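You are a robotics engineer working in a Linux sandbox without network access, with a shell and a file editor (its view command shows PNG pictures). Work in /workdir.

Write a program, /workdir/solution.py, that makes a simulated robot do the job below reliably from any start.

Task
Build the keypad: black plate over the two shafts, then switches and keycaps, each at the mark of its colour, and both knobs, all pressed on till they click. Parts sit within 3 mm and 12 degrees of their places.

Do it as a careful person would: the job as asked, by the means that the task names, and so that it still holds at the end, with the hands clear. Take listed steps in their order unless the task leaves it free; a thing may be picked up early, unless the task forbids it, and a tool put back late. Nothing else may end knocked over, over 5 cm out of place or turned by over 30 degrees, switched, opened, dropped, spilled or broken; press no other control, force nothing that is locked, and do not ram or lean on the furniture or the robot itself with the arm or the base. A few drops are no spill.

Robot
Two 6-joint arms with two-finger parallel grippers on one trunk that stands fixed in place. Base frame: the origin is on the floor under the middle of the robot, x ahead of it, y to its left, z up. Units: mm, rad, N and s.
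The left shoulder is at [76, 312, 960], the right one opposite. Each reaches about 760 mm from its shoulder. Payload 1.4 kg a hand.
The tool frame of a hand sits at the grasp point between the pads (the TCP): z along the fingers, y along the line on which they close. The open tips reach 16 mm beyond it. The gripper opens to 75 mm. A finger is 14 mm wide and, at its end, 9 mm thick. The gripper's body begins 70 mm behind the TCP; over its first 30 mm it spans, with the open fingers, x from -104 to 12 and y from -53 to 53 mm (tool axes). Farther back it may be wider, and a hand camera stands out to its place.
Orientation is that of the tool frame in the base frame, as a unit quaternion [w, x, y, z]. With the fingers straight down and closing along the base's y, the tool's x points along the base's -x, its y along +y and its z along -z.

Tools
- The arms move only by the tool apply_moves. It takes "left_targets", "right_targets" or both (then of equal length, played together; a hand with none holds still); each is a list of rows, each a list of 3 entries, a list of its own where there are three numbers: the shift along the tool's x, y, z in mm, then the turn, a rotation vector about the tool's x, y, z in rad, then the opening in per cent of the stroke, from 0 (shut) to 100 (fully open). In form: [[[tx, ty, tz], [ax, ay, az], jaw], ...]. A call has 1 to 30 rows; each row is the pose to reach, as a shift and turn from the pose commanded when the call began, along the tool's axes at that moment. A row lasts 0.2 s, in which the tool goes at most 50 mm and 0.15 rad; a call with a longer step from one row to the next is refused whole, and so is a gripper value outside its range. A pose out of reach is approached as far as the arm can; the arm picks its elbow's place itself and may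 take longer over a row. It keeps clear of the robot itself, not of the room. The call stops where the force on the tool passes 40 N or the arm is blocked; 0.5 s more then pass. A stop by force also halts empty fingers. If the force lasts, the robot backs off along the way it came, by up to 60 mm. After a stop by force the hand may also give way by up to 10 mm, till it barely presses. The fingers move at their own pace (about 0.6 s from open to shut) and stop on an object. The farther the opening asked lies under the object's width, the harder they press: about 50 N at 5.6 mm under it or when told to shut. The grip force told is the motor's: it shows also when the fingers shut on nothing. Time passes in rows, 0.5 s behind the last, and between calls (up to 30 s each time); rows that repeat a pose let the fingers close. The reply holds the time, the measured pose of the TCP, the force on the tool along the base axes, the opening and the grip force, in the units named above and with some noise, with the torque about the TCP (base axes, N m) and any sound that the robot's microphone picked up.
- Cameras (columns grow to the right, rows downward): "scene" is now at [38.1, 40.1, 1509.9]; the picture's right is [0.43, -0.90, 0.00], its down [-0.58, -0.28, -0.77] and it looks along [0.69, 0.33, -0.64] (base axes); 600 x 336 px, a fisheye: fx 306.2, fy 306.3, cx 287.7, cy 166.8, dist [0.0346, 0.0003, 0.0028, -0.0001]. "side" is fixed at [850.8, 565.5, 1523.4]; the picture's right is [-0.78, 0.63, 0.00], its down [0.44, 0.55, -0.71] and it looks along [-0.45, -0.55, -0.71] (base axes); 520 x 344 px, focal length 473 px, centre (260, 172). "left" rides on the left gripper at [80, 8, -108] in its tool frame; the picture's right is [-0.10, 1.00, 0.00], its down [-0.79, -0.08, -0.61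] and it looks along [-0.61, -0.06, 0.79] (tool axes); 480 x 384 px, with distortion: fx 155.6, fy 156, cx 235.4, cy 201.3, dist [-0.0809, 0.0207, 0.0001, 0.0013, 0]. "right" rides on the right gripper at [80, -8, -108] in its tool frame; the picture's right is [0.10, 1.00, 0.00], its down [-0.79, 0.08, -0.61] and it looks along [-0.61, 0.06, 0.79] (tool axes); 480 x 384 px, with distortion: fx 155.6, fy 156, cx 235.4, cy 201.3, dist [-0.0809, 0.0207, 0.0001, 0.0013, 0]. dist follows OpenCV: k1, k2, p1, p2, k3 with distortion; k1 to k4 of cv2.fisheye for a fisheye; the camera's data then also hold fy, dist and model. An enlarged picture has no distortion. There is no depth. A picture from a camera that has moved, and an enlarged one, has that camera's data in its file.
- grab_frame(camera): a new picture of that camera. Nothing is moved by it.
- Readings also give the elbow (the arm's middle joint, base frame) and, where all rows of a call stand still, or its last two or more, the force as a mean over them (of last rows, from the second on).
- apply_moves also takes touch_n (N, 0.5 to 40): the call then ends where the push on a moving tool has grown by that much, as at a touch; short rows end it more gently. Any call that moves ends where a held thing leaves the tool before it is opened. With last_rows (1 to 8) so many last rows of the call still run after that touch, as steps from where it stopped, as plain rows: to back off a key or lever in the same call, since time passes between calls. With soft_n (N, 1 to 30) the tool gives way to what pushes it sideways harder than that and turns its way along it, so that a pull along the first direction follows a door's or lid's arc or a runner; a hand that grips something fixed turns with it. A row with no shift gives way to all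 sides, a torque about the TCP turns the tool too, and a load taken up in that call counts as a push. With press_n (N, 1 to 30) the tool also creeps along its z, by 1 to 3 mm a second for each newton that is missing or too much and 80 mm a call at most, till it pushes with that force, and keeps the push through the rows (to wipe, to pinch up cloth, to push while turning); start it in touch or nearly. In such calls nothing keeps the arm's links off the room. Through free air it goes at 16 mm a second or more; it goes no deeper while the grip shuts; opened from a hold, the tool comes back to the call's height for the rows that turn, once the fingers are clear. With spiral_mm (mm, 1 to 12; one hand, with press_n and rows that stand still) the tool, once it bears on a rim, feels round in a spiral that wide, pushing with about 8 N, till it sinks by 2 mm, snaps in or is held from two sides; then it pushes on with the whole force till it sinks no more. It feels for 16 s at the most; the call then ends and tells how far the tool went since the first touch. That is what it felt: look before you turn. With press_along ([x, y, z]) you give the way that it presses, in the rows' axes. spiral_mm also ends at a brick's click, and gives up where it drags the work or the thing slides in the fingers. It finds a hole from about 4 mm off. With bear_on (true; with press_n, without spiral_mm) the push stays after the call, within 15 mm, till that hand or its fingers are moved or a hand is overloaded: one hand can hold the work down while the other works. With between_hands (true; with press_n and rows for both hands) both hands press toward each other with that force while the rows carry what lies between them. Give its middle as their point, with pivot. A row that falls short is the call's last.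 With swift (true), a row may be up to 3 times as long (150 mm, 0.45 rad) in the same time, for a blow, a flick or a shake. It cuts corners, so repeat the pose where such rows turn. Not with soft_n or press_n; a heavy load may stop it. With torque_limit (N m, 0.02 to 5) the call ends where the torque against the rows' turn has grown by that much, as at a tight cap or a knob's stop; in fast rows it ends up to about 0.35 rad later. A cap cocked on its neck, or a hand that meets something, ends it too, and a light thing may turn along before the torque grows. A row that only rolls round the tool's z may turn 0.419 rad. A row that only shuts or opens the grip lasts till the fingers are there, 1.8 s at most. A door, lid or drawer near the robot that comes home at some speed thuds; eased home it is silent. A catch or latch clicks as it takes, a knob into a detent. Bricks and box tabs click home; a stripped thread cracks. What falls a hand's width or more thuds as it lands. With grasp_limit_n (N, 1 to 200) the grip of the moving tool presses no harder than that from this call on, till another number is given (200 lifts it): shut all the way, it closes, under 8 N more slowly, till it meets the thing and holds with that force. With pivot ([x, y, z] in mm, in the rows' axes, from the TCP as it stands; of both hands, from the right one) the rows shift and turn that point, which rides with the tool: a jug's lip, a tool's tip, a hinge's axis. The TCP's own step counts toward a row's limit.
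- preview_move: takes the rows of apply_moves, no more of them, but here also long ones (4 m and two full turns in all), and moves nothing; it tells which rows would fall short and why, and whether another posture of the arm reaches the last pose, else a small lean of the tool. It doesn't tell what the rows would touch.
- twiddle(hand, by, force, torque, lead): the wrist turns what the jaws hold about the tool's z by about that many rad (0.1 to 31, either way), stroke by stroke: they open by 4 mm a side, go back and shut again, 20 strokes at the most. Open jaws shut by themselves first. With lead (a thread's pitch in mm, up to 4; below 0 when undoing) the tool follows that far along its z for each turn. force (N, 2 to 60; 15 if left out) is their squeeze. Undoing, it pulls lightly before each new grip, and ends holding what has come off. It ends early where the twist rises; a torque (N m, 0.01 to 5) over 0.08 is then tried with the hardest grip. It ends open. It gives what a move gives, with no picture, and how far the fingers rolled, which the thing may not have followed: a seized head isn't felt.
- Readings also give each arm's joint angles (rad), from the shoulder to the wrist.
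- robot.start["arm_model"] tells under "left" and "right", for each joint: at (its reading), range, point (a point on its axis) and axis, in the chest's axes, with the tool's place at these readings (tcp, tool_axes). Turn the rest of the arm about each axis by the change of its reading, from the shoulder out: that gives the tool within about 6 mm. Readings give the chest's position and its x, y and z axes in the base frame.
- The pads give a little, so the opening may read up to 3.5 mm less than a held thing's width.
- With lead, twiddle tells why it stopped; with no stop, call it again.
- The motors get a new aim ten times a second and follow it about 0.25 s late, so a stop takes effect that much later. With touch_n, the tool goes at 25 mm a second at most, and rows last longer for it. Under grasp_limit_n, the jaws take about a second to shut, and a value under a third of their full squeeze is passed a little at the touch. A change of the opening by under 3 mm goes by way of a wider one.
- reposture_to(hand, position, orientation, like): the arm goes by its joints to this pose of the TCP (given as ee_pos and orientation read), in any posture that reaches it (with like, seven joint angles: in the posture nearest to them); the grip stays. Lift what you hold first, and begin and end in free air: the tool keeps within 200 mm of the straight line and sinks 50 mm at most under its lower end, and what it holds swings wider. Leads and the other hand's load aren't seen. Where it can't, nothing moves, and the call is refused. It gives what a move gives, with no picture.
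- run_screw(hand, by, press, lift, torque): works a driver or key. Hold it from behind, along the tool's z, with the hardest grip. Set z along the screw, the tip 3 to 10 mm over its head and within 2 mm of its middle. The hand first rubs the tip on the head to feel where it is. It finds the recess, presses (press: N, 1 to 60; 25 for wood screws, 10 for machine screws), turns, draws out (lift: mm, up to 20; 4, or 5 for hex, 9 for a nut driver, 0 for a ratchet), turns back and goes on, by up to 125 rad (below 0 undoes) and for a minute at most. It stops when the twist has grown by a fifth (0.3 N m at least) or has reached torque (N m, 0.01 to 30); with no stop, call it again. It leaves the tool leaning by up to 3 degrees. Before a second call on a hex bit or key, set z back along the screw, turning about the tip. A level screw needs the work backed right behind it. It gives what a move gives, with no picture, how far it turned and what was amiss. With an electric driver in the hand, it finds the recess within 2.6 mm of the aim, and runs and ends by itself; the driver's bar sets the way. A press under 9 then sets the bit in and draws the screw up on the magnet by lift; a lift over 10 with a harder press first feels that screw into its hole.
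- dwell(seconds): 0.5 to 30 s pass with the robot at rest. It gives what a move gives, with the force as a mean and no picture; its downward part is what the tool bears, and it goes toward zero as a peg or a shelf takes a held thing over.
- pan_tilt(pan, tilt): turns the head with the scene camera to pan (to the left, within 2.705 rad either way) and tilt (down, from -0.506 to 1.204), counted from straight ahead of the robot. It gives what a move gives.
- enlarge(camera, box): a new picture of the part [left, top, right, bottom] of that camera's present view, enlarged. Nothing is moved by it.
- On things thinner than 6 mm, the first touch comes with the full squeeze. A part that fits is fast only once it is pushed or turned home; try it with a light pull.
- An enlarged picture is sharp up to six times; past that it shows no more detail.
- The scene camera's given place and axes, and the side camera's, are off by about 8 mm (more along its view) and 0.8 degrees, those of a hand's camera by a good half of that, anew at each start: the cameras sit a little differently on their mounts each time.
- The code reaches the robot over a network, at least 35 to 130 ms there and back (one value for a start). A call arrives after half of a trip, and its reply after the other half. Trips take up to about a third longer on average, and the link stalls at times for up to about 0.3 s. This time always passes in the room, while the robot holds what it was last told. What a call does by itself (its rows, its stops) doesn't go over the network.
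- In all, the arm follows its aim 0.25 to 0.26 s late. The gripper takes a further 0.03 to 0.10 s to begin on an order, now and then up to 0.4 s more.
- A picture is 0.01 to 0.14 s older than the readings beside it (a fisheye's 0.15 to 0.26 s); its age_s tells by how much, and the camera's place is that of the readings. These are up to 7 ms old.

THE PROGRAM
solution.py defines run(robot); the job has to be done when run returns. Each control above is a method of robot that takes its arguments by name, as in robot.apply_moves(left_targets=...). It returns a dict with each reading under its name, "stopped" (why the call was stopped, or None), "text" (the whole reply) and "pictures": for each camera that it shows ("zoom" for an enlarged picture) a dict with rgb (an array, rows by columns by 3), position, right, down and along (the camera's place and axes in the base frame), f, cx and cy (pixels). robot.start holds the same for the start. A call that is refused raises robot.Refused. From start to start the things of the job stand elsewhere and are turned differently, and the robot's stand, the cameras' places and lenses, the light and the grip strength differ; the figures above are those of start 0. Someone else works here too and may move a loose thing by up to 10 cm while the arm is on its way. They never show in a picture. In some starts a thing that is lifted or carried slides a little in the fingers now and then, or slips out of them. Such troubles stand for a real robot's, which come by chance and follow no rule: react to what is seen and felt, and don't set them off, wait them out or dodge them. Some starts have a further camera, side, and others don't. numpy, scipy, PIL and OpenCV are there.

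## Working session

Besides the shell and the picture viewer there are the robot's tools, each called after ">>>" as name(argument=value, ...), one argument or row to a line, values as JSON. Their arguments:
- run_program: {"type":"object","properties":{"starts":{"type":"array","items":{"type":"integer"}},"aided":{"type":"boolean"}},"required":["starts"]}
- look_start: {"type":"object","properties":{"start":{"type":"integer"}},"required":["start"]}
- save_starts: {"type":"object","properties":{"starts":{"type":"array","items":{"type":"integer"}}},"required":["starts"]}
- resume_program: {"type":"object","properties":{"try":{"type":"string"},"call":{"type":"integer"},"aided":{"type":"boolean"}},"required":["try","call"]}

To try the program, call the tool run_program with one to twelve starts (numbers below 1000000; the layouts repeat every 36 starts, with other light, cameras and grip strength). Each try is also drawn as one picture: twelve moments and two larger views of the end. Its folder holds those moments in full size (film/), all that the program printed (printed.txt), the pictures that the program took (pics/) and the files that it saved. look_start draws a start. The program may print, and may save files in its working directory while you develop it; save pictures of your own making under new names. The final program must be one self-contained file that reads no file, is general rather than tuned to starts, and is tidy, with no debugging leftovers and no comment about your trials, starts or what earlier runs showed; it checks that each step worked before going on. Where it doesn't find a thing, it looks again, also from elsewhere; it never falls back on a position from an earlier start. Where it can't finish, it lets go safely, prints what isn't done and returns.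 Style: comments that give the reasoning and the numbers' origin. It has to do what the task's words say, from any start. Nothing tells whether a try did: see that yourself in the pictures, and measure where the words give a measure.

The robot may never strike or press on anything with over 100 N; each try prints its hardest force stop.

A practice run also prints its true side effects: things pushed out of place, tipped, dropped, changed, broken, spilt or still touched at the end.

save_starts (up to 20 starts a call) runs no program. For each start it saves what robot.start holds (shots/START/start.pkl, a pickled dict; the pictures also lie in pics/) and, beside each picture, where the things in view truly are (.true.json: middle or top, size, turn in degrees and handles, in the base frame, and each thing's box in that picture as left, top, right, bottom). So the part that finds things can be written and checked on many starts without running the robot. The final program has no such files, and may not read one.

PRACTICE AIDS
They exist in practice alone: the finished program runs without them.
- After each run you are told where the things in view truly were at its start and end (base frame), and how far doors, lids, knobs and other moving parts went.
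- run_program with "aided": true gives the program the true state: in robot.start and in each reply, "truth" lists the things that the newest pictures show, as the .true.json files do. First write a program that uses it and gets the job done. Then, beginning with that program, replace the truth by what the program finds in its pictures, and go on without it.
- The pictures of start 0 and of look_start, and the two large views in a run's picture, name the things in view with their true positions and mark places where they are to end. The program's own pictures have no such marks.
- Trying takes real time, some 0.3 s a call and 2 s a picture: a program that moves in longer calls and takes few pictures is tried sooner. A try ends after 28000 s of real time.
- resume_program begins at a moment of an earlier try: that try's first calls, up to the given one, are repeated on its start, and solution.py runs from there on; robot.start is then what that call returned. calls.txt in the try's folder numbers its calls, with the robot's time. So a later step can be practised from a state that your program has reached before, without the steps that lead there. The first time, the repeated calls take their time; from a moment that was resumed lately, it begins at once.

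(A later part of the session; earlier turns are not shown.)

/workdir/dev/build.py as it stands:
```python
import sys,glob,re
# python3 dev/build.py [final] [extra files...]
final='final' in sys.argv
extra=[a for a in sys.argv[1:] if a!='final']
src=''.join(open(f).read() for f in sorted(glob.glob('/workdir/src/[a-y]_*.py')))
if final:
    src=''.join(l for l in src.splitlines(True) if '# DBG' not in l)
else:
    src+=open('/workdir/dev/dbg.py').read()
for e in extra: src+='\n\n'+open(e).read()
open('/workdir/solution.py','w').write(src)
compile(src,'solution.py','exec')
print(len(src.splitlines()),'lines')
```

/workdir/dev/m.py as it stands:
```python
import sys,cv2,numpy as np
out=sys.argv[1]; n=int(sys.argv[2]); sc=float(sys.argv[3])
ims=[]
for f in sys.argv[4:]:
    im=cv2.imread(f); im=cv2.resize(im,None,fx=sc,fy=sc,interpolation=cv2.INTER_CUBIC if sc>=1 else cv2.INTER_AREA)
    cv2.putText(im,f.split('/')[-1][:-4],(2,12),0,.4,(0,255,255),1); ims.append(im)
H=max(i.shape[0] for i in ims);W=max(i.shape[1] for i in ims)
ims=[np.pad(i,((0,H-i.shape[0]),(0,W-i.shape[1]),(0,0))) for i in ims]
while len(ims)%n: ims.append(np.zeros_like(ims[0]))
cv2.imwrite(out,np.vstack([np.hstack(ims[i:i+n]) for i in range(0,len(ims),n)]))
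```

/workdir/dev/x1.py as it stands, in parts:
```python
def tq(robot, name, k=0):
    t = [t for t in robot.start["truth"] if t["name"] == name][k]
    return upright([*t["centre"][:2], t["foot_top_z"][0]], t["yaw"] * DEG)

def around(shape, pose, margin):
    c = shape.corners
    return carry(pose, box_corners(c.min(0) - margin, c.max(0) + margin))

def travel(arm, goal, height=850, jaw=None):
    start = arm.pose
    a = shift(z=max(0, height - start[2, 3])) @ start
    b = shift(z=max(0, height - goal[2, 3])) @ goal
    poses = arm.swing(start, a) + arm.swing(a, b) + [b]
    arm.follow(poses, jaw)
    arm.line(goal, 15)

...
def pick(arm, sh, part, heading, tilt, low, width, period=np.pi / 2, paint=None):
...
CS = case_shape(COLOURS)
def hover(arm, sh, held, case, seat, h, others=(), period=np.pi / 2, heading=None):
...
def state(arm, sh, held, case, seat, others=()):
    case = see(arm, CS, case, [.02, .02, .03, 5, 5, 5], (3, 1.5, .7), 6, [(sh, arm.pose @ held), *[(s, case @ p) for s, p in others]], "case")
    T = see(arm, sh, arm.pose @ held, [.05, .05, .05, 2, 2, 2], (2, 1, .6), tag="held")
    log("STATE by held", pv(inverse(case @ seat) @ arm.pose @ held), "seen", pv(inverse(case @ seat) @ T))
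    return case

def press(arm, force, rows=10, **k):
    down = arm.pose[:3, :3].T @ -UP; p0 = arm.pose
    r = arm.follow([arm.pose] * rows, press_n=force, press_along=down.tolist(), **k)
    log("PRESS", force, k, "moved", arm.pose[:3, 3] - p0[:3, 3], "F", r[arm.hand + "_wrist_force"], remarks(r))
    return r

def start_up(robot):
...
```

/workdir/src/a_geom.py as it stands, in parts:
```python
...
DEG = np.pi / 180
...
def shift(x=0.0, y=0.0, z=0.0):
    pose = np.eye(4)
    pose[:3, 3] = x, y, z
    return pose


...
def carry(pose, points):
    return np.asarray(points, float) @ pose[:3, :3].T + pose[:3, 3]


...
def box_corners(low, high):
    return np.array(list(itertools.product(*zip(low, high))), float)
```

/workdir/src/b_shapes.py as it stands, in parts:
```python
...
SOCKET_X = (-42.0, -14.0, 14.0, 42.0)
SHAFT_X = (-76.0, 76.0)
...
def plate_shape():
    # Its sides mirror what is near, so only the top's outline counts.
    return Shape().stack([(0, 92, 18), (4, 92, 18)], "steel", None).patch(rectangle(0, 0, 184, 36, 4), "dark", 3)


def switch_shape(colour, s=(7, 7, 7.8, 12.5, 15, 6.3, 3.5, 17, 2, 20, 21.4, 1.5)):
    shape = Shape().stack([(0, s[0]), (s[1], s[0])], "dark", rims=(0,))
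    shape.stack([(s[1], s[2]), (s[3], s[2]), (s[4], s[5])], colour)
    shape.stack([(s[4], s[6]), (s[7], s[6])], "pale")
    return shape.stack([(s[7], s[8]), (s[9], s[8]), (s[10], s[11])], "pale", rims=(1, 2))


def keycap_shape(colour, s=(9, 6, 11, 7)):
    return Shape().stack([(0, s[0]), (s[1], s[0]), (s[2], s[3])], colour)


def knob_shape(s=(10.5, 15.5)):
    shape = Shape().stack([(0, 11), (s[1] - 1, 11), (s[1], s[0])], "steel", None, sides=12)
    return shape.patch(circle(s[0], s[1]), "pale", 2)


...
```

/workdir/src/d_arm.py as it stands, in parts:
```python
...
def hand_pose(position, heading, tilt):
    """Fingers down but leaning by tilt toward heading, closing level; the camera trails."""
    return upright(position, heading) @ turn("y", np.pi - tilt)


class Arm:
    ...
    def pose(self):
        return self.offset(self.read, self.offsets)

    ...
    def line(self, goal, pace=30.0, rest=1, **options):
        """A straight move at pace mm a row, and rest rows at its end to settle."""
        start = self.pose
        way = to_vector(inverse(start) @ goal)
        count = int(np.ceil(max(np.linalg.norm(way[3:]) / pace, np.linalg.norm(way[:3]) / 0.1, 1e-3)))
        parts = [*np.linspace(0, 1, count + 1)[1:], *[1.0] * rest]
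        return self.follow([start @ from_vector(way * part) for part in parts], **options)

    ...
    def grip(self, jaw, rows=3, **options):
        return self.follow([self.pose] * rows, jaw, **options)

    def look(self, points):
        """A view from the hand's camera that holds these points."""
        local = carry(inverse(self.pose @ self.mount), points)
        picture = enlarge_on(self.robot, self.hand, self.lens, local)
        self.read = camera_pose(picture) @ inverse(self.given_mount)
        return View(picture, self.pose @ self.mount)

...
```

```bash
cd /workdir/runs/010_start3 && sed -n '/^held1/,$p' log.txt | grep -v "^see \(case\|held\)\|press_along" | cut -c1-200; cut -d: -f1 texts.txt | sort | uniq -c
```

```text
held1 [-0.09 -0.09 14.48] [  -0.33 -170.      0.62]
  call left 9 {} miss [ 1.71 -4.09  3.89] F [-3.3  2.5 -1.4] 35.2 t=52.6 
  call left 3 {} miss [-0.77 -0.3   3.54] F [-0.1  0.   1.5] 35.2 t=53.9 
  call left 3 {} miss [0.58 0.2  0.05] F [ 0.3 -0.6  0. ] 35.2 t=55.6 
  call left 2 {} miss [-1.12  1.   -3.35] F [-1.8  1.1 -0.4] 35.2 t=56.6 
  call left 2 {} miss [-0.02 -0.2   0.35] F [-3.5  1.3 -0.2] 35.2 t=57.7 
settled [-0.02 -0.21  0.35] [ 0.09 -0.2  -0.01]
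  call left 2 {} miss [-0.13  0.83  0.86] F [-3.4  2.2 -0.3] 35.2 t=59.2 
  call left 2 {} miss [-0.23  0.73  0.36] F [ 1.  -2.2 -2.2] 35.2 t=60.2 
  call left 2 {} miss [ 0.17 -0.07 -0.24] F [-2.7  1.  -0.1] 35.2 t=61.3 
settled [ 0.17 -0.07 -0.24] [-0.04 -0.05 -0.16]
  call left 5 {} miss [ 0.29 -0.58  0.2 ] F [-1.1  0.   0.4] 35.2 t=63.0 
PRESS 5 {} moved [ 1.11 -0.61 -2.19] F [1.2, -0.9, 4.9] t=65.6 
STATE by held [0.75 1.01 6.54] [-1.04  0.05  0.01] seen [0.83 1.   6.41] [-0.83  0.05 -0.05]
dwell [-0.1, 0.3, 5.0] [434.0, 63.5, 798.3] t=68.0 
every row is in reach
  call left 3 {} miss [-0.86 -0.27  1.03] F [-2.2  1.9  0.8] 50.1 t=70.2 
dwell [-2.2, 0.5, 0.1] [433.2, 63.8, 799.5] t=71.8 
  call left 2 {} miss [ 0.3  -0.3  -3.01] F [-1.5  0.9  4.1] 50.2 t=72.9 
  call left 2 {} miss [-0.01 -0.09 -4.52] F [-2.9  1.9 -0.1] 50.2 t=74.0 
  call left 3 {} miss [ -0.13   1.02 -10.78] F [ 1.2 -1.8 -1.3] 50.4 t=75.2 
  call left 2 {} miss [0.29 0.41 0.03] F [ 0.8 -1.2 -1. ] 50.4 t=76.3 
  call left 20 {} miss [-0.92 -2.6   1.97] F [ 1.3 -1.2  0.5] 32.0 t=81.0 
  call left 4 {} miss [ 1.8  -0.1   3.87] F [-0.4  0.   1.7] 32.0 t=82.6 
see hover [341.61 142.74 757.96] [-0.37 -0.23 87.05] moved [-0.2   0.06 -2.04] [-0.38  0.08 -0.95] 0.91 15
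  call left 4 {} miss [ 0.62  0.73 -0.09] F [-0.4 -0.2  1.1] 32.0 t=84.7 
  call left 4 {} miss [-0.55  1.12 -0.39] F [ 0. -1.  1.] 32.0 t=86.2 
see down [342.11 141.28 756.69] [-0.46 -0.2  86.39] moved [-1.43 -0.57 -1.28] [-0.05  0.08 -0.66] 0.89 16
  call left 2 {} miss [-2.43  2.27 -2.  ] F [-1.8  1.5  1.2] 32.1 t=87.7 
  call left 2 {} miss [ 0.37 -1.53 -0.3 ] F [-1.9  0.8  0.4] 32.2 t=88.7 
  call left 2 {} miss [ 1.07 -0.53  0.1 ] F [ 3.8 -3.2 -1. ] 32.2 t=89.8 
  call left 2 {} miss [-0.33 -0.23 -0.6 ] F [ 1.4 -1.3 -0.6] 32.2 t=90.8 
settled [-0.33 -0.23 -0.59] [0.08 0.13 0.04]
see ready [342.31 141.9  757.21] [-0.53 -0.32 86.6 ] moved [ 0.63 -0.16  0.52] [-0.11 -0.03  0.21] 0.89 17
  call left 4 {} miss [-0.66 -0.05 -0.16] F [-0.1 -0.9  0.3] 14.2 t=93.0 
gripped 14.2 55.4
held0 [ 1.35  1.02 22.69] [-122.69 -122.12    9.95]
  call left 4 {} miss [-1.74  1.32 -2.8 ] F [ 2.3 -1.9 -1.4] 14.2 t=94.4 
held1 [ 1.64 -0.01 21.54] [-124.57 -125.05    5.42]
  call left 7 {} miss [ 0.62 -1.3   5.67] F [ 1.1 -1.1  0.2] 14.2 t=96.9 
  call left 4 {} miss [ 0.05 -0.91  1.61] F [ 1.2 -0.1  2.8] 14.2 t=98.4 
  call left 3 {} miss [-0.93 -0.73  0.67] F [-0.4 -0.7  0.5] 14.2 t=100.2 
  call left 2 {} miss [-1.13  1.57 -1.93] F [-1.3  0.9  0.4] 14.2 t=101.3 
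  call left 2 {} miss [ 0.57 -1.03 -0.93] F [-1.6  1.4 -0.3] 14.2 t=102.3 
  call left 2 {} miss [ 0.87  0.17 -1.13] F [ 1.  -0.5  0.1] 14.2 t=103.4 
  call left 2 {} miss [-1.83  0.87 -2.43] F [ 5.  -3.9 -0.3] 14.2 t=104.4 
settled [-1.83  0.87 -2.41] [-0.    0.2   0.01]
  call left 2 {} miss [-1.09  0.72 -0.02] F [-0.4  0.7 -1. ] 14.2 t=106.1 
  call left 2 {} miss [ 1.11 -0.38  1.98] F [-1.8  0.7 -0.8] 14.2 t=107.2 
  call left 2 {} miss [ 1.81 -0.58  2.18] F [0.  0.8 0.3] 14.2 t=108.2 
  call left 2 {} miss [0.41 0.22 0.28] F [-4.7  3.1  1.5] 14.2 t=109.3 
settled [0.41 0.22 0.26] [ 0.01 -0.19  0.  ]
STATE by held [-1.25  1.66 12.93] [  -0.02    0.45 -179.95] seen [-1.55  0.46 13.01] [  -1.7    -4.14 -179.39]
PRESS 3 {} moved [ 0.11 -0.5  -7.37] F [0.4, -0.5, 3.6] t=112.9 
STATE by held [-0.74  1.92  5.82] [   0.14    0.53 -179.97] seen [-0.94 -0.04  6.4 ] [  0.8    7.06 179.82]
PRESS 6 {} moved [-0.36 -0.24 -1.03] F [0.6, 0.0, 7.2] t=116.3 
STATE by held [-0.69  1.89  5.44] [   0.15    0.59 -179.97] seen [-0.86  0.12  5.89] [  -0.67   -6.37 -179.73]
PRESS 10 {} moved [-0.37 -0.15 -0.84] F [-0.1, 0.8, 11.6] t=119.7 
STATE by held [-0.68  1.91  5.47] [   0.16    0.66 -179.97] seen [-0.82  0.14  5.98] [  -0.5    -6.11 -179.84]
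PRESS 15 {} moved [-0.28 -0.37 -0.85] F [-0.9, 1.1, 16.4] t=123.1 
STATE by held [-0.67  1.92  5.43] [   0.19    0.66 -179.97] seen [-0.82  0.15  5.89] [  -0.56   -6.27 -179.72]
PRESS 20 {} moved [-0.27 -0.03 -0.84] F [-2.0, 0.5, 21.3] t=126.6 
STATE by held [-0.65  1.92  5.39] [   0.22    0.68 -179.97] seen [-0.78  0.21  5.81] [  -0.41   -6.08 -179.78]
PRESS 28 {} moved [-0.34 -0.47 -1.22] F [-6.7, 3.5, 26.7] t=130.3 
STATE by held [-0.76  2.01  5.37] [   0.3     0.63 -179.98] seen [-0.87  0.26  5.8 ] [  -0.16   -6.28 -179.79]
PRESS 1 {} moved [-0.66  0.27  2.74] F [0.1, 0.0, 9.6] t=133.9 
  call left 3 {} miss [ 0.  -0.1  1.8] F [-0.6 -0.9 -0.6] 26.3 t=135.8 
  call left 4 {} miss [ -3.14   0.92 -26.4 ] F [-0.8  0.2 -0.7] 26.3 t=137.2 
  call left 3 {} miss [ 1.67 -0.28  0.49] F [-6.   3.5 -0.9] 26.3 t=138.5 
see switch [425.5  107.94 772.91] [  0.35   0.47 -86.45] moved [-0.45 -2.35  1.1 ] [0.28 0.48 0.98] 0.24 35
in case [-0.45 -2.35  1.1 ] [0.28 0.48 0.98]
  call left 7 {} miss [-0.52  0.73  1.47] F [ 2.  -2.2 -0.1] 34.5 t=141.1 
  call left 4 {} miss [ 1.12 -1.8   4.95] F [ 0.3 -0.1  1.3] 34.5 t=142.6 
see hover [348.34  41.89 759.72] [  0.05   0.02 -91.43] moved [ 0.29  2.95 -0.28] [ 0.02  0.05 -1.43] 0.99 36
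  call left 4 {} miss [ 0.05  0.29 -0.  ] F [ 0.6 -0.8  0.4] 34.5 t=144.7 
  call left 4 {} miss [0.47 0.27 2.37] F [ 3.7 -3.2  2. ] 34.1 t=146.2 
see down [348.8   41.77 759.14] [  0.07   0.1  -90.88] moved [ 0.11  0.46 -0.57] [-0.04  0.06  0.56] 0.94 37
  call left 2 {} miss [-0.7   0.1   2.45] F [-1.7  2.7  4.2] 34.1 t=147.7 
  call left 2 {} miss [-0.5   0.2   2.35] F [-0.4  1.   6.2] 33.8 t=148.8 
  call left 2 {} miss [-0.5   0.3   2.25] F [-1.   2.6  7.8] 34.3 t=149.8 
  call left 2 {} miss [-0.3   0.3   2.05] F [0.2 0.5 8.1] 34.0 t=150.9 
settled [-0.31  0.3   2.04] [-0.03  0.08 -0.09]
see ready [349.24  42.28 758.46] [  0.11   0.18 -90.74] moved [-0.51  0.43 -0.68] [-0.03  0.07  0.14] 0.9 38
  call left 4 {} miss [ 0.7  -1.14 -0.2 ] F [-1.6  1.5  7.6] 17.1 t=153.1 
gripped 17.1 55.3
held0 [ 1.61  1.19 20.44] [ 122.1  -121.67  -10.2 ]
  call left 5 {} miss [ -2.45   1.84 -20.05] F [-0.6  0.7 -1.4] 17.1 t=154.8 
held1 [ 1.71  0.01 20.85] [ 121.4  -121.18  -10.19]
  call left 7 {} miss [-1.52  0.68  6.19] F [-1.6  0.6  0.9] 17.1 t=157.4 
  call left 3 {} miss [ 2.6  -1.73  2.34] F [-0.2 -0.7 -0.1] 17.1 t=158.7 
  call left 3 {} miss [-0.28 -0.16 -0.95] F [ 1.  -0.4  0.9] 17.1 t=160.6 
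settled [-0.27 -0.16 -0.91] [-0.09  0.26  0.24]
  call left 2 {} miss [-0.7  -0.01 -0.36] F [ 0.7 -0.8  0.6] 17.1 t=162.2 
  call left 2 {} miss [-0.7  -0.01 -0.36] F [ 0.3 -0.1  0.2] 17.1 t=163.2 
  call left 2 {} miss [-0.5  -0.01 -0.46] F [-1.4  0.8  0.2] 17.1 t=164.3 
settled [-0.5  -0.01 -0.45] [0.   0.14 0.03]
STATE by held [ 0.   -0.55 10.71] [-0.16 -0.04 -0.09] seen [-0.06 -0.28 10.12] [-1.42  0.37  0.5 ]
PRESS 3 {} moved [ 0.79 -0.23 -8.88] F [0.8, -0.3, 4.9] t=168.7 {'heard': 'snap'}
STATE by held [0.06 0.85 2.5 ] [ 0.05 -0.18 -0.09] seen [0.02 1.26 1.69] [-1.96  0.17  0.47]
PRESS 6 {} moved [-0.46 -0.11 -0.58] F [1.0, -0.6, 7.4] t=172.4 
STATE by held [0.05 0.85 2.36] [ 0.06 -0.19 -0.1 ] seen [0.01 1.24 1.56] [-2.03  0.17  0.47]
PRESS 10 {} moved [-0.26 -0.3  -0.79] F [0.5, -0.7, 12.1] t=175.9 
STATE by held [0.18 0.71 2.33] [ 0.07 -0.28 -0.13] seen [0.15 1.13 1.51] [-1.98  0.12  0.43]
PRESS 15 {} moved [-0.48 -0.17 -0.81] F [0.5, 0.1, 16.2] t=179.5 
STATE by held [0.24 0.85 2.33] [ 0.11 -0.31 -0.26] seen [0.2  1.25 1.54] [-2.03  0.09  0.28]
PRESS 20 {} moved [ 0.04 -0.06 -1.21] F [-0.3, 0.6, 20.5] t=183.1 
STATE by held [0.26 0.95 2.13] [ 0.16 -0.41 -0.46] seen [0.25 1.41 1.37] [-2.17  0.12 -0.06]
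PRESS 28 {} moved [-0.34 -0.61 -1.52] F [-5.2, 2.5, 26.5] t=186.7 
STATE by held [0.3  1.23 1.91] [ 0.2  -0.65 -0.6 ] seen [0.28 1.74 1.27] [-2.52  0.32 -0.32]
PRESS 1 {} moved [-0.65 -0.4   2.45] F [-1.0, 0.6, 8.3] t=190.1 
  call left 3 {} miss [-0.9 -0.1  1.3] F [-1.9  0.7 -0.2] 28.3 t=192.0 
  call left 3 {} miss [ -2.03   1.32 -24.61] F [-3.6  2.1 -1.5] 28.3 t=193.3 
  call left 3 {} miss [0.98 0.51 0.34] F [ 0.3  0.4 -1.6] 28.3 t=194.5 
see cap [429.05 108.48 793.91] [  0.54   0.33 -88.26] moved [-0.01  0.12  2.68] [ 0.32  0.42 -0.92] 0.98 57
in case [-0.01  0.12  2.68] [ 0.32  0.42 -0.92]
  call left 12 {} miss [1.81 2.08 6.49] F [ 2.5 -3.2 -1.2] 38.2 t=198.4 
  call left 5 {} miss [ 3.34 -2.05  3.7 ] F [-0.3  0.1  0.5] 38.2 t=200.0 
see hover [489.63 -86.62 762.29] [ -0.22   0.16 112.67] moved [2.26 1.34 2.29] [-0.01  0.23  6.67] 0.64 58
  call left 3 {} miss [-0.62  1.59 -2.15] F [-0.5  0.  -0.2] 38.2 t=201.9 
  call left 4 {} miss [-0.69 -1.83  2.08] F [ 6.3 -5.1  0. ] 38.2 t=203.4 
see down [488.92 -86.99 762.9 ] [ -0.96  -0.03 113.56] moved [-0.07  0.8   0.61] [-0.48  0.44  0.89] 0.69 59
  call left 2 {} miss [ 0.22 -0.96  0.37] F [-0.3 -0.2  0.4] 38.2 t=205.2 
  call left 2 {} miss [ 0.22 -0.76  0.37] F [-3.4  3.3  0.7] 38.2 t=206.3 
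  call left 2 {} miss [ 0.22 -0.56  0.47] F [-2.6  2.2  0.5] 38.2 t=207.4 
  call left 2 {} miss [ 0.72 -0.66  0.07] F [-0.6  0.3  0.8] 38.2 t=208.5 
settled [ 0.73 -0.67  0.07] [ 0.1  -0.03  0.14]
see ready [489.23 -85.94 763.12] [ -1.49  -0.08 114.56] moved [ 0.84 -0.7   0.21] [-0.28  0.34  1.  ] 0.74 60
  call left 4 {} miss [-0.05 -0.12 -0.66] F [-1.1  0.7  0.4] 20.5 t=210.6 
gripped 20.5 54.7
held0 [ 6.08  0.92 19.14] [-164.62  -37.22   42.33]
  call left 5 {} miss [ -5.05   4.04 -14.26] F [ 0.2  0.  -2.1] 20.5 t=212.3 
held1 [ 6.2  -0.16 19.23] [-166.    -38.34   44.49]
  call left 6 {} miss [ 0.56 -2.02  3.37] F [ 3.2 -3.2  0.2] 20.5 t=214.6 
  call left 3 {} miss [ 0.68 -1.44  7.2 ] F [ 0.8 -0.5  1.5] 20.5 t=215.8 
  call left 3 {} miss [-1.4   1.52 -4.82] F [-0.9  0.4  0.3] 20.5 t=217.7 
  call left 2 {} miss [ 0.3   0.42 -3.62] F [-0.3 -0.7 -0.3] 20.5 t=218.8 
  call left 2 {} miss [-0.    0.92 -1.72] F [-4.2  2.8 -1.7] 20.5 t=219.9 
  call left 2 {} miss [-0.2  -0.28  0.78] F [ 0.   0.6 -1.2] 20.5 t=221.0 
settled [-0.2  -0.28  0.8 ] [0.14 0.27 0.08]
  call left 2 {} miss [ 1.65 -0.63  2.84] F [ 3.2 -1.9 -0.5] 20.5 t=222.7 
  call left 2 {} miss [-0.35  0.27  0.04] F [ 1.9 -0.8  0.1] 20.5 t=223.7 
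settled [-0.35  0.28  0.02] [-0.31 -0.17 -0.1 ]
STATE by held [-1.23  0.85 15.58] [   0.02    0.29 -152.79] seen [-1.38  0.74 15.6 ] [  -0.14    0.4  -152.79]
PRESS 3 {} moved [ 0.55 -1.39 -7.66] F [-1.7, 0.4, 4.4] t=227.2 
STATE by held [0.46 1.21 9.18] [   0.81    0.63 -152.91] seen [0.19 0.94 9.26] [   0.49    0.74 -152.9 ]
PRESS 6 {} moved [ -0.97  -0.16 -10.73] F [-1.7, 1.0, 6.2] t=230.8 {'heard': 'snap'}
STATE by held [ 0.32  0.32 -1.28] [   0.42    0.36 -152.95] seen [-0.05  0.13 -0.97] [  -0.3     0.67 -152.95]
PRESS 10 {} moved [ 0.22  0.21 -1.12] F [-3.0, 2.3, 11.6] t=234.3 
STATE by held [ 0.32  0.33 -1.33] [   0.52    0.42 -152.98] seen [-0.01  0.21 -1.05] [  -0.2     0.7  -152.98]
PRESS 15 {} moved [-0.02 -0.49 -0.84] F [-6.5, 4.9, 14.5] t=237.7 
STATE by held [ 0.4   0.43 -1.06] [   0.84    1.19 -153.01] seen [-0.04  0.23 -0.69] [  -0.14    1.71 -153.  ]
PRESS 20 {} moved [-0.22 -0.46 -0.79] F [-8.5, 6.3, 20.2] t=241.1 
STATE by held [ 0.47  0.35 -1.34] [   0.66    0.66 -153.03] seen [ 0.1   0.24 -1.03] [  -0.51    1.1  -153.02]
PRESS 28 {} moved [ 0.04 -0.31 -1.64] F [-12.4, 10.2, 26.7] t=244.7 
STATE by held [ 0.53  0.48 -1.26] [   1.07    1.46 -153.09] seen [ 0.6   0.65 -0.97] [  -0.42    0.01 -153.11]
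PRESS 1 {} moved [0.15 0.59 2.79] F [-2.3, 2.3, 8.7] t=248.2 
  call left 3 {} miss [0.3 0.  2.2] F [-0.3 -1.  -0.7] 34.6 t=250.1 
  call left 4 {} miss [ -2.84   1.73 -25.03] F [-0.8  0.4 -2.1] 34.6 t=251.6 
  call left 3 {} miss [ 1.07 -1.47  0.86] F [-0.4  0.3 -1.1] 34.6 t=252.9 
see knob [437.69 -14.   785.77] [ -0.96   1.37 -87.16] moved [ 0.67  1.86 -2.14] [-1.58  0.38  0.02] 0.9 79
in case [ 0.67  1.86 -2.14] [-1.58  0.38  0.02]
    146 
    146 chest axes
    146 chest position
    146 clock
    146 head pan, tilt
      4 heard
    142 left joints allow a turn about the tool's z of
    146 left_ee_pos
    146 left_elbow
    146 left_finger_force
    146 left_grip_width
    146 left_joint angles
     54 left_mean force
    146 left_orientation
    146 left_wrist_force
    146 left_wrist_torque
      2 right joints allow a turn about the tool's z of
    146 right_ee_pos
    146 right_elbow
    146 right_finger_force
    146 right_grip_width
    146 right_joint angles
     54 right_mean force
    146 right_orientation
    146 right_wrist_force
    146 right_wrist_torque
```

```bash
cd /workdir/runs/010_start3 && python3 ../../dev/m.py ../../dev/a.png 3 0.55 fit_017.jpg fit_022.jpg fit_024.jpg fit_034.jpg fit_035.jpg fit_038.jpg fit_043.jpg fit_045.jpg fit_057.jpg fit_060.jpg fit_069.jpg fit_079.jpg; grep -B3 -A3 heard texts.txt | head -30
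```

```text
chest position: [-0.0, -0.1, 960.2]
chest axes: [[1.0, 0.0, 0.0001], [0.0, 1.0, 0.0], [-0.0001, 0.0, 1.0]]
head pan, tilt: [-0.332, 1.201]
heard: snap 

clock: 168.7
left_ee_pos: [433.2, 106.3, 812.3]
--
chest position: [-0.0, -0.1, 960.2]
chest axes: [[1.0, 0.0, 0.0001], [0.0, 1.0, 0.0], [-0.0001, 0.0, 1.0]]
head pan, tilt: [-0.332, 1.201]
heard: snap 

clock: 172.4
left_ee_pos: [433.2, 106.3, 811.9]
--
chest position: [-0.0, -0.1, 960.2]
chest axes: [[1.0, 0.0, 0.0002], [0.0, 1.0, 0.0], [-0.0002, 0.0, 1.0]]
head pan, tilt: [-0.332, 1.201]
heard: snap 

clock: 230.8
left_ee_pos: [436.9, -14.6, 805.1]
--
chest position: [-0.0, -0.1, 960.2]
chest axes: [[1.0, 0.0, 0.0002], [0.0, 1.0, 0.0], [-0.0002, 0.0, 1.0]]
head pan, tilt: [-0.332, 1.201]
heard: snap 

clock: 234.3
```

View /workdir/dev/a.png

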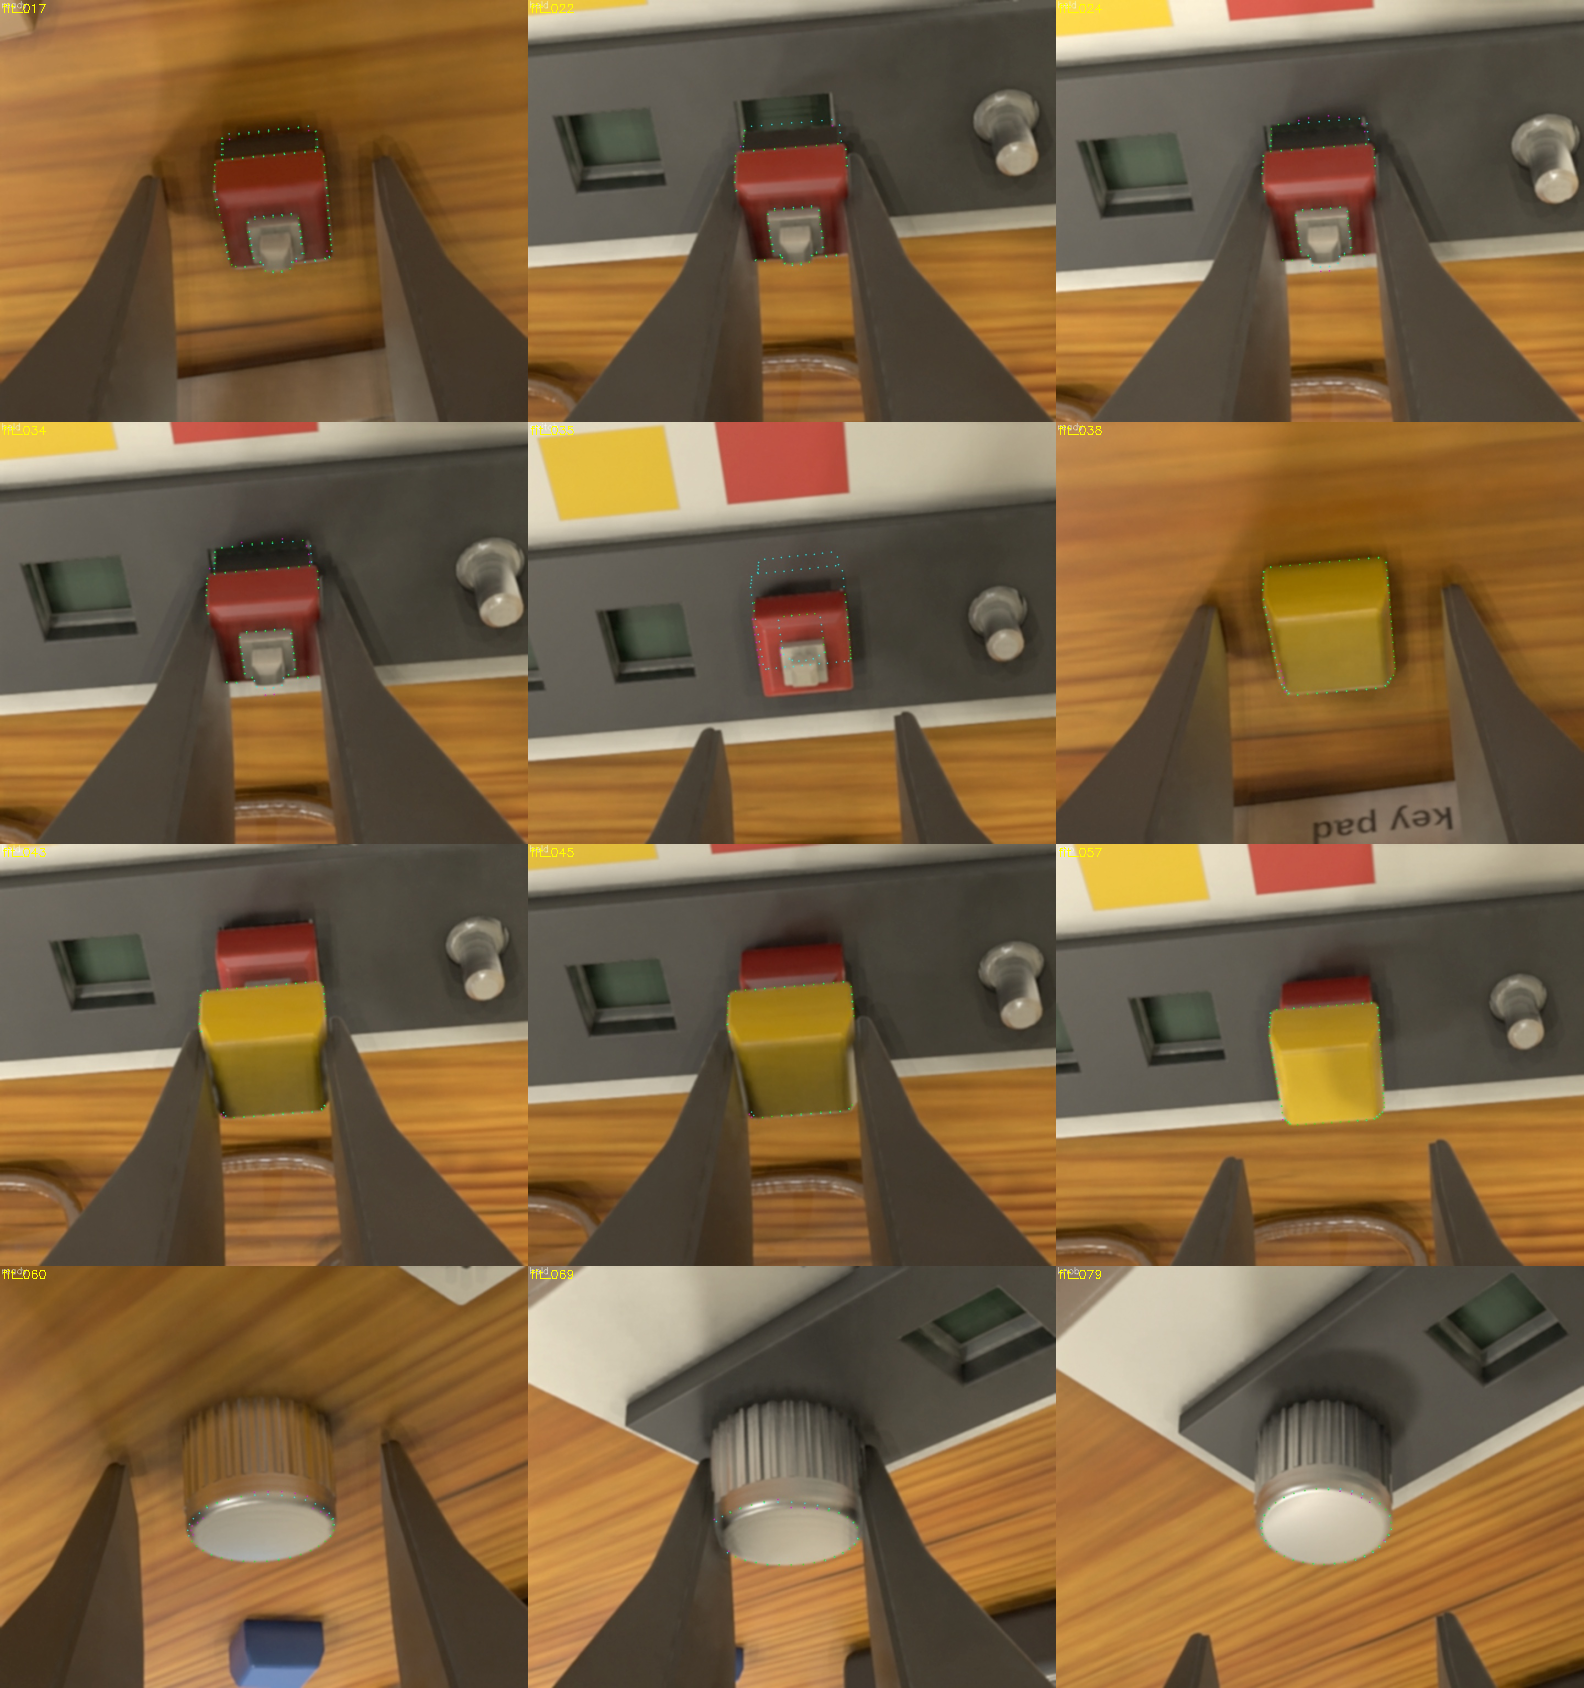

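```bash
cd /workdir && cat > dev/x2.py <<'EOF'
def lift(arm, h):
    G = shift(z=h) @ arm.pose
    for _ in range(4):
        arm.line(shift(z=G[2, 3] - arm.pose[2, 3]) @ arm.pose, 15)
        if arm.pose[2, 3] > G[2, 3] - 6: break

def run(robot):
    L, case, a = start_up(robot)
    PS = sh = plate_shape(); b = a - np.pi / 2
    held = pick(L, sh, tq(robot, "black switch plate"), b, 10 * DEG, -1.5, 36, np.pi)
    case, G = hover(L, sh, held, case, np.eye(4), 20, period=np.pi, heading=b)
    L.line(shift(z=8) @ G, 3)
    press(L, 10, 3, spiral_mm=3)
    case = state(L, sh, held, case, np.eye(4))
    L.grip(50); lift(L, 25)
    O = [(PS, np.eye(4))]
    for k, c, hd, low, err in ((3, "blue", -50, 10, (0, 0)), (2, "green", -50, 10, (1.5, 0)), (0, "red", 0, 10, (0, -1.5))):
        sh = switch_shape(c); seat = shift(SOCKET_X[k], 0, -3)
        held = pick(L, sh, tq(robot, c + " key switch"), hd * DEG, 10 * DEG, low, 16, paint=c)
        case, G = hover(L, sh, held, case, shift(*err) @ seat, 12, O, heading=a if k != 2 else b)
        case = state(L, sh, held, case, seat, O)
        press(L, 12, 3, spiral_mm=3); case = state(L, sh, held, case, seat, O)
        press(L, 20); case = state(L, sh, held, case, seat, O)
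        L.grip(24); lift(L, 30)
        O.append((sh, seat))
    sh = keycap_shape("red"); seat = shift(SOCKET_X[0], 0, 14.5)
    held = pick(L, sh, tq(robot, "red keycap"), -40 * DEG, 15 * DEG, 4, 18, paint="red")
    case, G = hover(L, sh, held, case, shift(1.5, 0) @ seat, 9, O, heading=a)
    case = state(L, sh, held, case, seat, O)
    press(L, 10, 3, spiral_mm=3); case = state(L, sh, held, case, seat, O)
    L.grip(28); lift(L, 30)
    sh = knob_shape(); seat = shift(SHAFT_X[1], 0, 5)
    held = pick(L, sh, tq(robot, "silver knob", int(tq(robot, "silver knob")[1, 3] < -100)), -40 * DEG, 30 * DEG, 4, 22, period=0, paint="pale")
    case, G = hover(L, sh, held, case, shift(-2, 1) @ seat, 15, O, period=0, heading=-35 * DEG)
    case = state(L, sh, held, case, seat, O)
    press(L, 10, 3, spiral_mm=3); case = state(L, sh, held, case, seat, O)
    L.grip(34); lift(L, 30); L.grip(75)
    e = np.array([np.cos(a), np.sin(a), 0]); D = []
    for z, d, y, h, t in ((70, 0, 0, 0, 0), (60, 0, 0, 0, 15), (55, 0, 0, 0, 35), (90, 40, 0, 0, 20), (60, 0, 0, -30, 25), (60, 0, 30, -60, 10), (55, 0, 30, -90, 30), (70, 0, 60, -90, 10), (60, 0, 0, -120, 15), (60, 0, -30, 30, 10), (60, 0, -30, 50, 20), (60, 0, 0, -45, 42)):
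        travel(L, hand_pose(carry(case, [y, d, z]), a + h * DEG, t * DEG), 840)
        L.line(L.pose, rest=3)
        vs = [L.look(around(CS, case, 8))] + [L.look(carry(case, box_corners((x - 28, -10, 0), (x + 28, 10, 25)))) for x in (-55, 0, 55)] + [L.look(around(CS, case, 8))]
        D.append(vs)
    pickle.dump((case, [[(v.rgb.astype(np.float16), v.focal, v.centre, v.pose) for v in vs] for vs in D], L.mount), open("views.pkl", "wb"))
EOF
python3 dev/build.py dev/x1.py dev/x2.py
```

```text
743 lines
```

>>> run_program(
  starts=[3],
  aided=true,
)

```text
start 3: the program ran to its end; ended at 437 s after 326 calls; force stops 0; side effects: none; picture: runs/011_start3/film.png
truly, at the start (base frame, mm): keypad case middle [427.0, 67.0, 778.0], turned -87.0 degrees; black switch plate middle [291.0, 51.0, 774.0], turned -85.0 degrees; red key switch middle [344.0, 142.0, 771.0], turned 88.0 degrees; yellow key switch middle [445.0, 199.0, 771.0], turned 40.0 degrees; green key switch middle [319.0, 275.0, 771.0], turned 121.0 degrees; blue key switch middle [285.0, 204.0, 771.0], turned 35.0 degrees; red keycap middle [322.0, -87.0, 765.0], turned -130.0 degrees; yellow keycap middle [352.0, 43.0, 765.0], turned -90.0 degrees; green keycap middle [374.0, -137.0, 765.0], turned 15.0 degrees; blue keycap middle [555.0, -138.0, 765.0], turned -58.0 degrees; silver knob middle [492.0, -80.0, 768.0], turned 106.0 degrees; silver knob middle [409.0, -199.0, 768.0], turned 9.0 degrees; plate rest middle [291.0, 51.0, 766.0], turned -85.0 degrees; folded glasses middle [528.0, 70.0, 781.0], turned -86.0 degrees; glasses case middle [580.0, 250.0, 780.0], turned -80.0 degrees; power bank middle [615.0, -30.0, 772.0], turned -90.0 degrees
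truly, at the end (base frame, mm): keypad case middle [427.0, 67.0, 778.0], turned -87.0 degrees; black switch plate middle [433.0, 67.0, 782.0], turned -87.0 degrees; red key switch middle [431.0, 109.0, 788.0], turned 93.0 degrees; yellow key switch middle [445.0, 199.0, 771.0], turned 40.0 degrees; green key switch middle [434.0, 53.0, 789.0], turned 92.0 degrees; blue key switch middle [402.0, 52.0, 788.0], turned -21.0 degrees; red keycap middle [437.0, 80.0, 789.0], turned 91.0 degrees; yellow keycap middle [352.0, 43.0, 765.0], turned -90.0 degrees; green keycap middle [374.0, -137.0, 765.0], turned 15.0 degrees; blue keycap middle [555.0, -138.0, 765.0], turned -58.0 degrees; silver knob middle [453.0, -93.0, 771.0], turned -148.0 degrees; silver knob middle [409.0, -199.0, 768.0], turned 9.0 degrees; folded glasses middle [528.0, 70.0, 781.0], turned -86.0 degrees; plate rest middle [291.0, 51.0, 766.0], turned -85.0 degrees; power bank middle [615.0, -30.0, 772.0], turned -90.0 degrees; glasses case middle [580.0, 250.0, 780.0], turned -80.0 degrees
```

```bash
cd /workdir/runs/011_start3 && grep "^STATE\|^PRESS\|^grip\|^held" log.txt | cut -c1-330; ls | tail -5
```

```text
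gripped 35.2 55.0
held0 [ 0.26  0.34 15.62] [   0.52 -170.01   -0.11]
held1 [-0.15  0.04 15.61] [   0.29 -170.26    0.89]
PRESS 10 {'spiral_mm': 3} moved [-0.53 -1.51 -3.77] F [3.1, 0.4, 10.4] t=78.1 {'the left tool went since the first touch': [0.2, 0.0, 0.2]}
STATE by held [-0.3   1.04  5.55] [ 3.39 -0.98  0.38] seen [-0.27  1.03  5.52] [ 3.65 -0.51  0.29]
gripped 14.4 55.1
held0 [ 2.77  0.27 25.82] [-122.67 -122.24    9.67]
held1 [ 2.33  0.05 25.39] [-123.61 -125.26    5.89]
STATE by held [ 0.38  2.69 12.1 ] [  0.02   0.86 179.97] seen [ 0.27  1.58 12.44] [  -0.66   -3.64 -179.71]
PRESS 12 {'spiral_mm': 3} moved [  0.48  -3.42 -10.35] F [1.1, -0.7, 10.5] t=136.4 {'the left tool went since the first touch': [0.4, -0.9, 0.5]}
STATE by held [3.81 7.67 4.4 ] [   6.37    9.04 -178.91] seen [3.66 6.58 4.34] [   5.43    4.9  -178.37]
PRESS 20 {} moved [ 0.35 -1.7  -2.36] F [0.3, -0.2, 19.7] t=139.8 
STATE by held [5.79 9.28 2.88] [   7.27    9.78 -179.03] seen [5.51 7.91 3.42] [   5.6     4.51 -178.7 ]
gripped 14.2 55.3
held0 [ 2.48  0.5  25.43] [179.19  -0.41 -15.31]
held1 [ 1.53 -0.01 25.12] [-179.5    -1.68    9.83]
STATE by held [ 1.26  1.31 10.94] [  0.3   -1.66 179.87] seen [ 0.22  1.32 11.48] [  -2.44    1.61 -178.94]
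PRESS 12 {'spiral_mm': 3} moved [  0.23   0.6  -11.29] F [-4.5, 2.6, 11.1] t=195.2 {'the left tool went since the first touch': [-0.7, 0.4, -3.0]}
STATE by held [1.47 0.68 2.33] [ -0.72  -3.71 179.69] seen [0.25 0.64 3.11] [  -1.31    3.29 -179.57]
PRESS 20 {} moved [ 0.13 -0.5  -1.52] F [-2.5, 0.3, 19.6] t=198.7 
STATE by held [1.52 0.71 2.35] [ -0.62  -4.67 179.73] seen [0.31 0.65 3.13] [  -1.47    4.17 -179.35]
gripped 14.4 54.7
held0 [ 1.21  0.31 26.62] [-122.62 -122.17    9.84]
held1 [ 0.79 -0.08 26.1 ] [-125.65 -124.18    4.66]
STATE by held [ 0.37 -0.03 12.19] [ -0.46  -0.01 179.93] seen [-0.23 -1.71 13.1 ] [  -2.4    -5.69 -179.14]
PRESS 12 {'spiral_mm': 3} moved [  1.26   0.54 -13.47] F [-2.3, 2.1, 11.2] t=256.3 {'the left tool went since the first touch': [-0.4, 0.5, -4.6]}
STATE by held [0.39 1.5  1.01] [   1.08    0.31 -179.5 ] seen [0.11 1.44 2.28] [   0.34    3.57 -178.38]
PRESS 20 {} moved [-0.23 -0.23 -1.42] F [-3.3, 1.5, 19.7] t=259.9 
STATE by held [0.26 1.42 0.91] [   1.13    0.29 -179.66] seen [-0.07  1.21  1.96] [   0.1     2.39 -178.35]
gripped 17.3 54.9
held0 [ 5.84  2.19 23.69] [ 118.52 -119.24  -16.78]
held1 [ 7.28  0.51 21.52] [ 120.89 -116.86  -13.92]
STATE by held [0.96 0.47 9.92] [ 0.11  0.14 -0.01] seen [ 1.15 -0.77 11.49] [ 0.33 -0.43 -1.77]
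PRESS 10 {'spiral_mm': 3} moved [ 3.8  -1.97 -8.12] F [0.2, 1.1, -0.2] t=301.9 {'stopped': 'stopped in row 3 (left hand): it sank and bears again, or is held from two sides; the commanded pose is now the measured one', 'the left tool went since the first touch': [-0.9, 0.2, -0.2], 'heard': 'snap', 'stopped in row 3 (left hand)':
STATE by held [3.43 4.42 1.91] [ 0.98 -0.38 -0.13] seen [3.81 4.84 1.6 ] [ 0.98 -0.09 -0.43]
gripped 20.7 55.3
held0 [ 2.9   1.02 21.23] [-155.98  -57.06   38.96]
held1 [ 2.46 -0.22 22.7 ] [-153.79  -56.     43.09]
STATE by held [-2.41  1.6  16.09] [   0.05   -0.04 -168.05] seen [-1.79  1.91 15.82] [   0.27    0.03 -168.05]
PRESS 10 {'spiral_mm': 3} moved [-0.23 -3.62 -9.34] F [0.1, -1.1, 10.4] t=352.1 {'the left tool went since the first touch': [0.0, 0.0, 0.1]}
STATE by held [ 2.42  6.84 11.51] [  13.94   11.78 -167.71] seen [ 3.38  7.77 11.27] [  14.03   12.5  -167.61]
pics
printed.txt
solution.py
texts.txt
views.pkl
```

```bash
cd /workdir/runs/011_start3 && grep -n "^see\|^STATE\|^PRESS\|^grip" log.txt | awk '{print $1,$2,$NF}' | tr '\n' ';' | cut -c1-1800; echo; grep -v "_pos\|orientation\|force\|torque\|width\|angles\|elbow\|chest\|head pan\|clock\|allow" texts.txt | sort | uniq -c; grep -n "^STATE by held \[3.81" -B8 log.txt | cut -c1-200
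```

```text
26:see hover 7;29:see down 8;34:see ready 9;36:gripped 35.2 55.0;39:see held 10;43:see case 11;47:see case 12;52:PRESS 10 0.2]};53:see case 13;54:see held 14;55:STATE by 0.29];62:see hover 15;65:see down 16;71:see ready 17;73:gripped 14.4 55.1;76:see held 18;80:see case 19;87:see case 20;92:see case 21;93:see held 22;94:STATE by -179.71];96:PRESS 12 0.5]};97:see case 23;98:see held 24;99:STATE by -178.37];101:PRESS 20 t=139.8;102:see case 25;103:see held 26;104:STATE by ];111:see hover 27;114:see down 28;118:see ready 29;120:gripped 14.2 55.3;123:see held 30;127:see case 31;134:see case 32;139:see case 33;140:see held 34;141:STATE by -178.94];143:PRESS 12 -3.0]};144:see case 35;145:see held 36;146:STATE by -179.57];148:PRESS 20 t=198.7;149:see case 37;150:see held 38;151:STATE by -179.35];158:see hover 39;161:see down 40;167:see ready 41;169:gripped 14.4 54.7;172:see held 42;176:see case 43;180:see case 44;187:see case 45;188:see held 46;189:STATE by -179.14];191:PRESS 12 -4.6]};192:see case 47;193:see held 48;194:STATE by -178.38];196:PRESS 20 t=259.9;197:see case 49;198:see held 50;199:STATE by -178.35];206:see hover 51;209:see down 52;215:see ready 53;217:gripped 17.3 54.9;220:see held 54;224:see case 55;231:see case 56;236:see case 57;237:see held 58;238:STATE by -1.77];240:PRESS 10 one'};241:see case 59;242:see held 60;243:STATE by -0.43];248:see hover 61;251:see down 62;257:see ready 63;259:gripped 20.7 55.3;262:see held 64;266:see case 65;273:see case 66;276:see case 67;277:see held 68;278:STATE by -168.05];280:PRESS 10 0.1]};281:see case 69;282:see held 70;283:STATE by -167.61];

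    200 
      2 heard: snap
      2 stopped in row 3 (left hand): it sank and bears again, or is held from two sides; the commanded pose is now the measured one 
      2 the left tool went since the first touch: [-0.4, 0.5, -4.6]
      2 the left tool went since the first touch: [-0.7, 0.4, -3.0]
      2 the left tool went since the first touch: [-0.9, 0.2, -0.2]
      2 the left tool went since the first touch: [0.0, 0.0, 0.1]
      2 the left tool went since the first touch: [0.2, 0.0, 0.2]
      2 the left tool went since the first touch: [0.4, -0.9, 0.5]
91-settled [-0.07 -0.3  -0.26] [-0.01 -0.1  -0.06]
92-see case [423.51  66.07 784.12] [  7.46  -7.36 -86.85] moved [-0.26 -0.69 -0.11] [0.64 0.04 0.06] 0.48 21
93-see held [425.66  23.89 793.83] [-5.36 -6.   93.08] moved [0.1  1.12 0.33] [ 1.77 -0.41  0.28] 0.76 22
94-STATE by held [ 0.38  2.69 12.1 ] [  0.02   0.86 179.97] seen [ 0.27  1.58 12.44] [  -0.66   -3.64 -179.71]
95-  call left 3 {'press_n': 12, 'press_along': [0.24922917130012281, 0.004485246469967424, 0.9684341499230382], 'spiral_mm': 3} miss [ 0.49 -3.51 -9.69] F [ 1.1 -0.7 10.5] 14.4 t=136.4 {'the left too
96-PRESS 12 {'spiral_mm': 3} moved [  0.48  -3.42 -10.35] F [1.1, -0.7, 10.5] t=136.4 {'the left tool went since the first touch': [0.4, -0.9, 0.5]}
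97-see case [420.39  64.5  781.97] [  7.26  -6.58 -86.84] moved [ 1.4  -3.51 -1.6 ] [-0.62  0.39  0.  ] 0.33 23
98-see held [429.05  19.23 784.15] [-12.05  -7.17  93.77] moved [ 0.66  0.75 -0.23] [ 2.61 -0.65  0.85] 0.75 24
99:STATE by held [3.81 7.67 4.4 ] [   6.37    9.04 -178.91] seen [3.66 6.58 4.34] [   5.43    4.9  -178.37]
```

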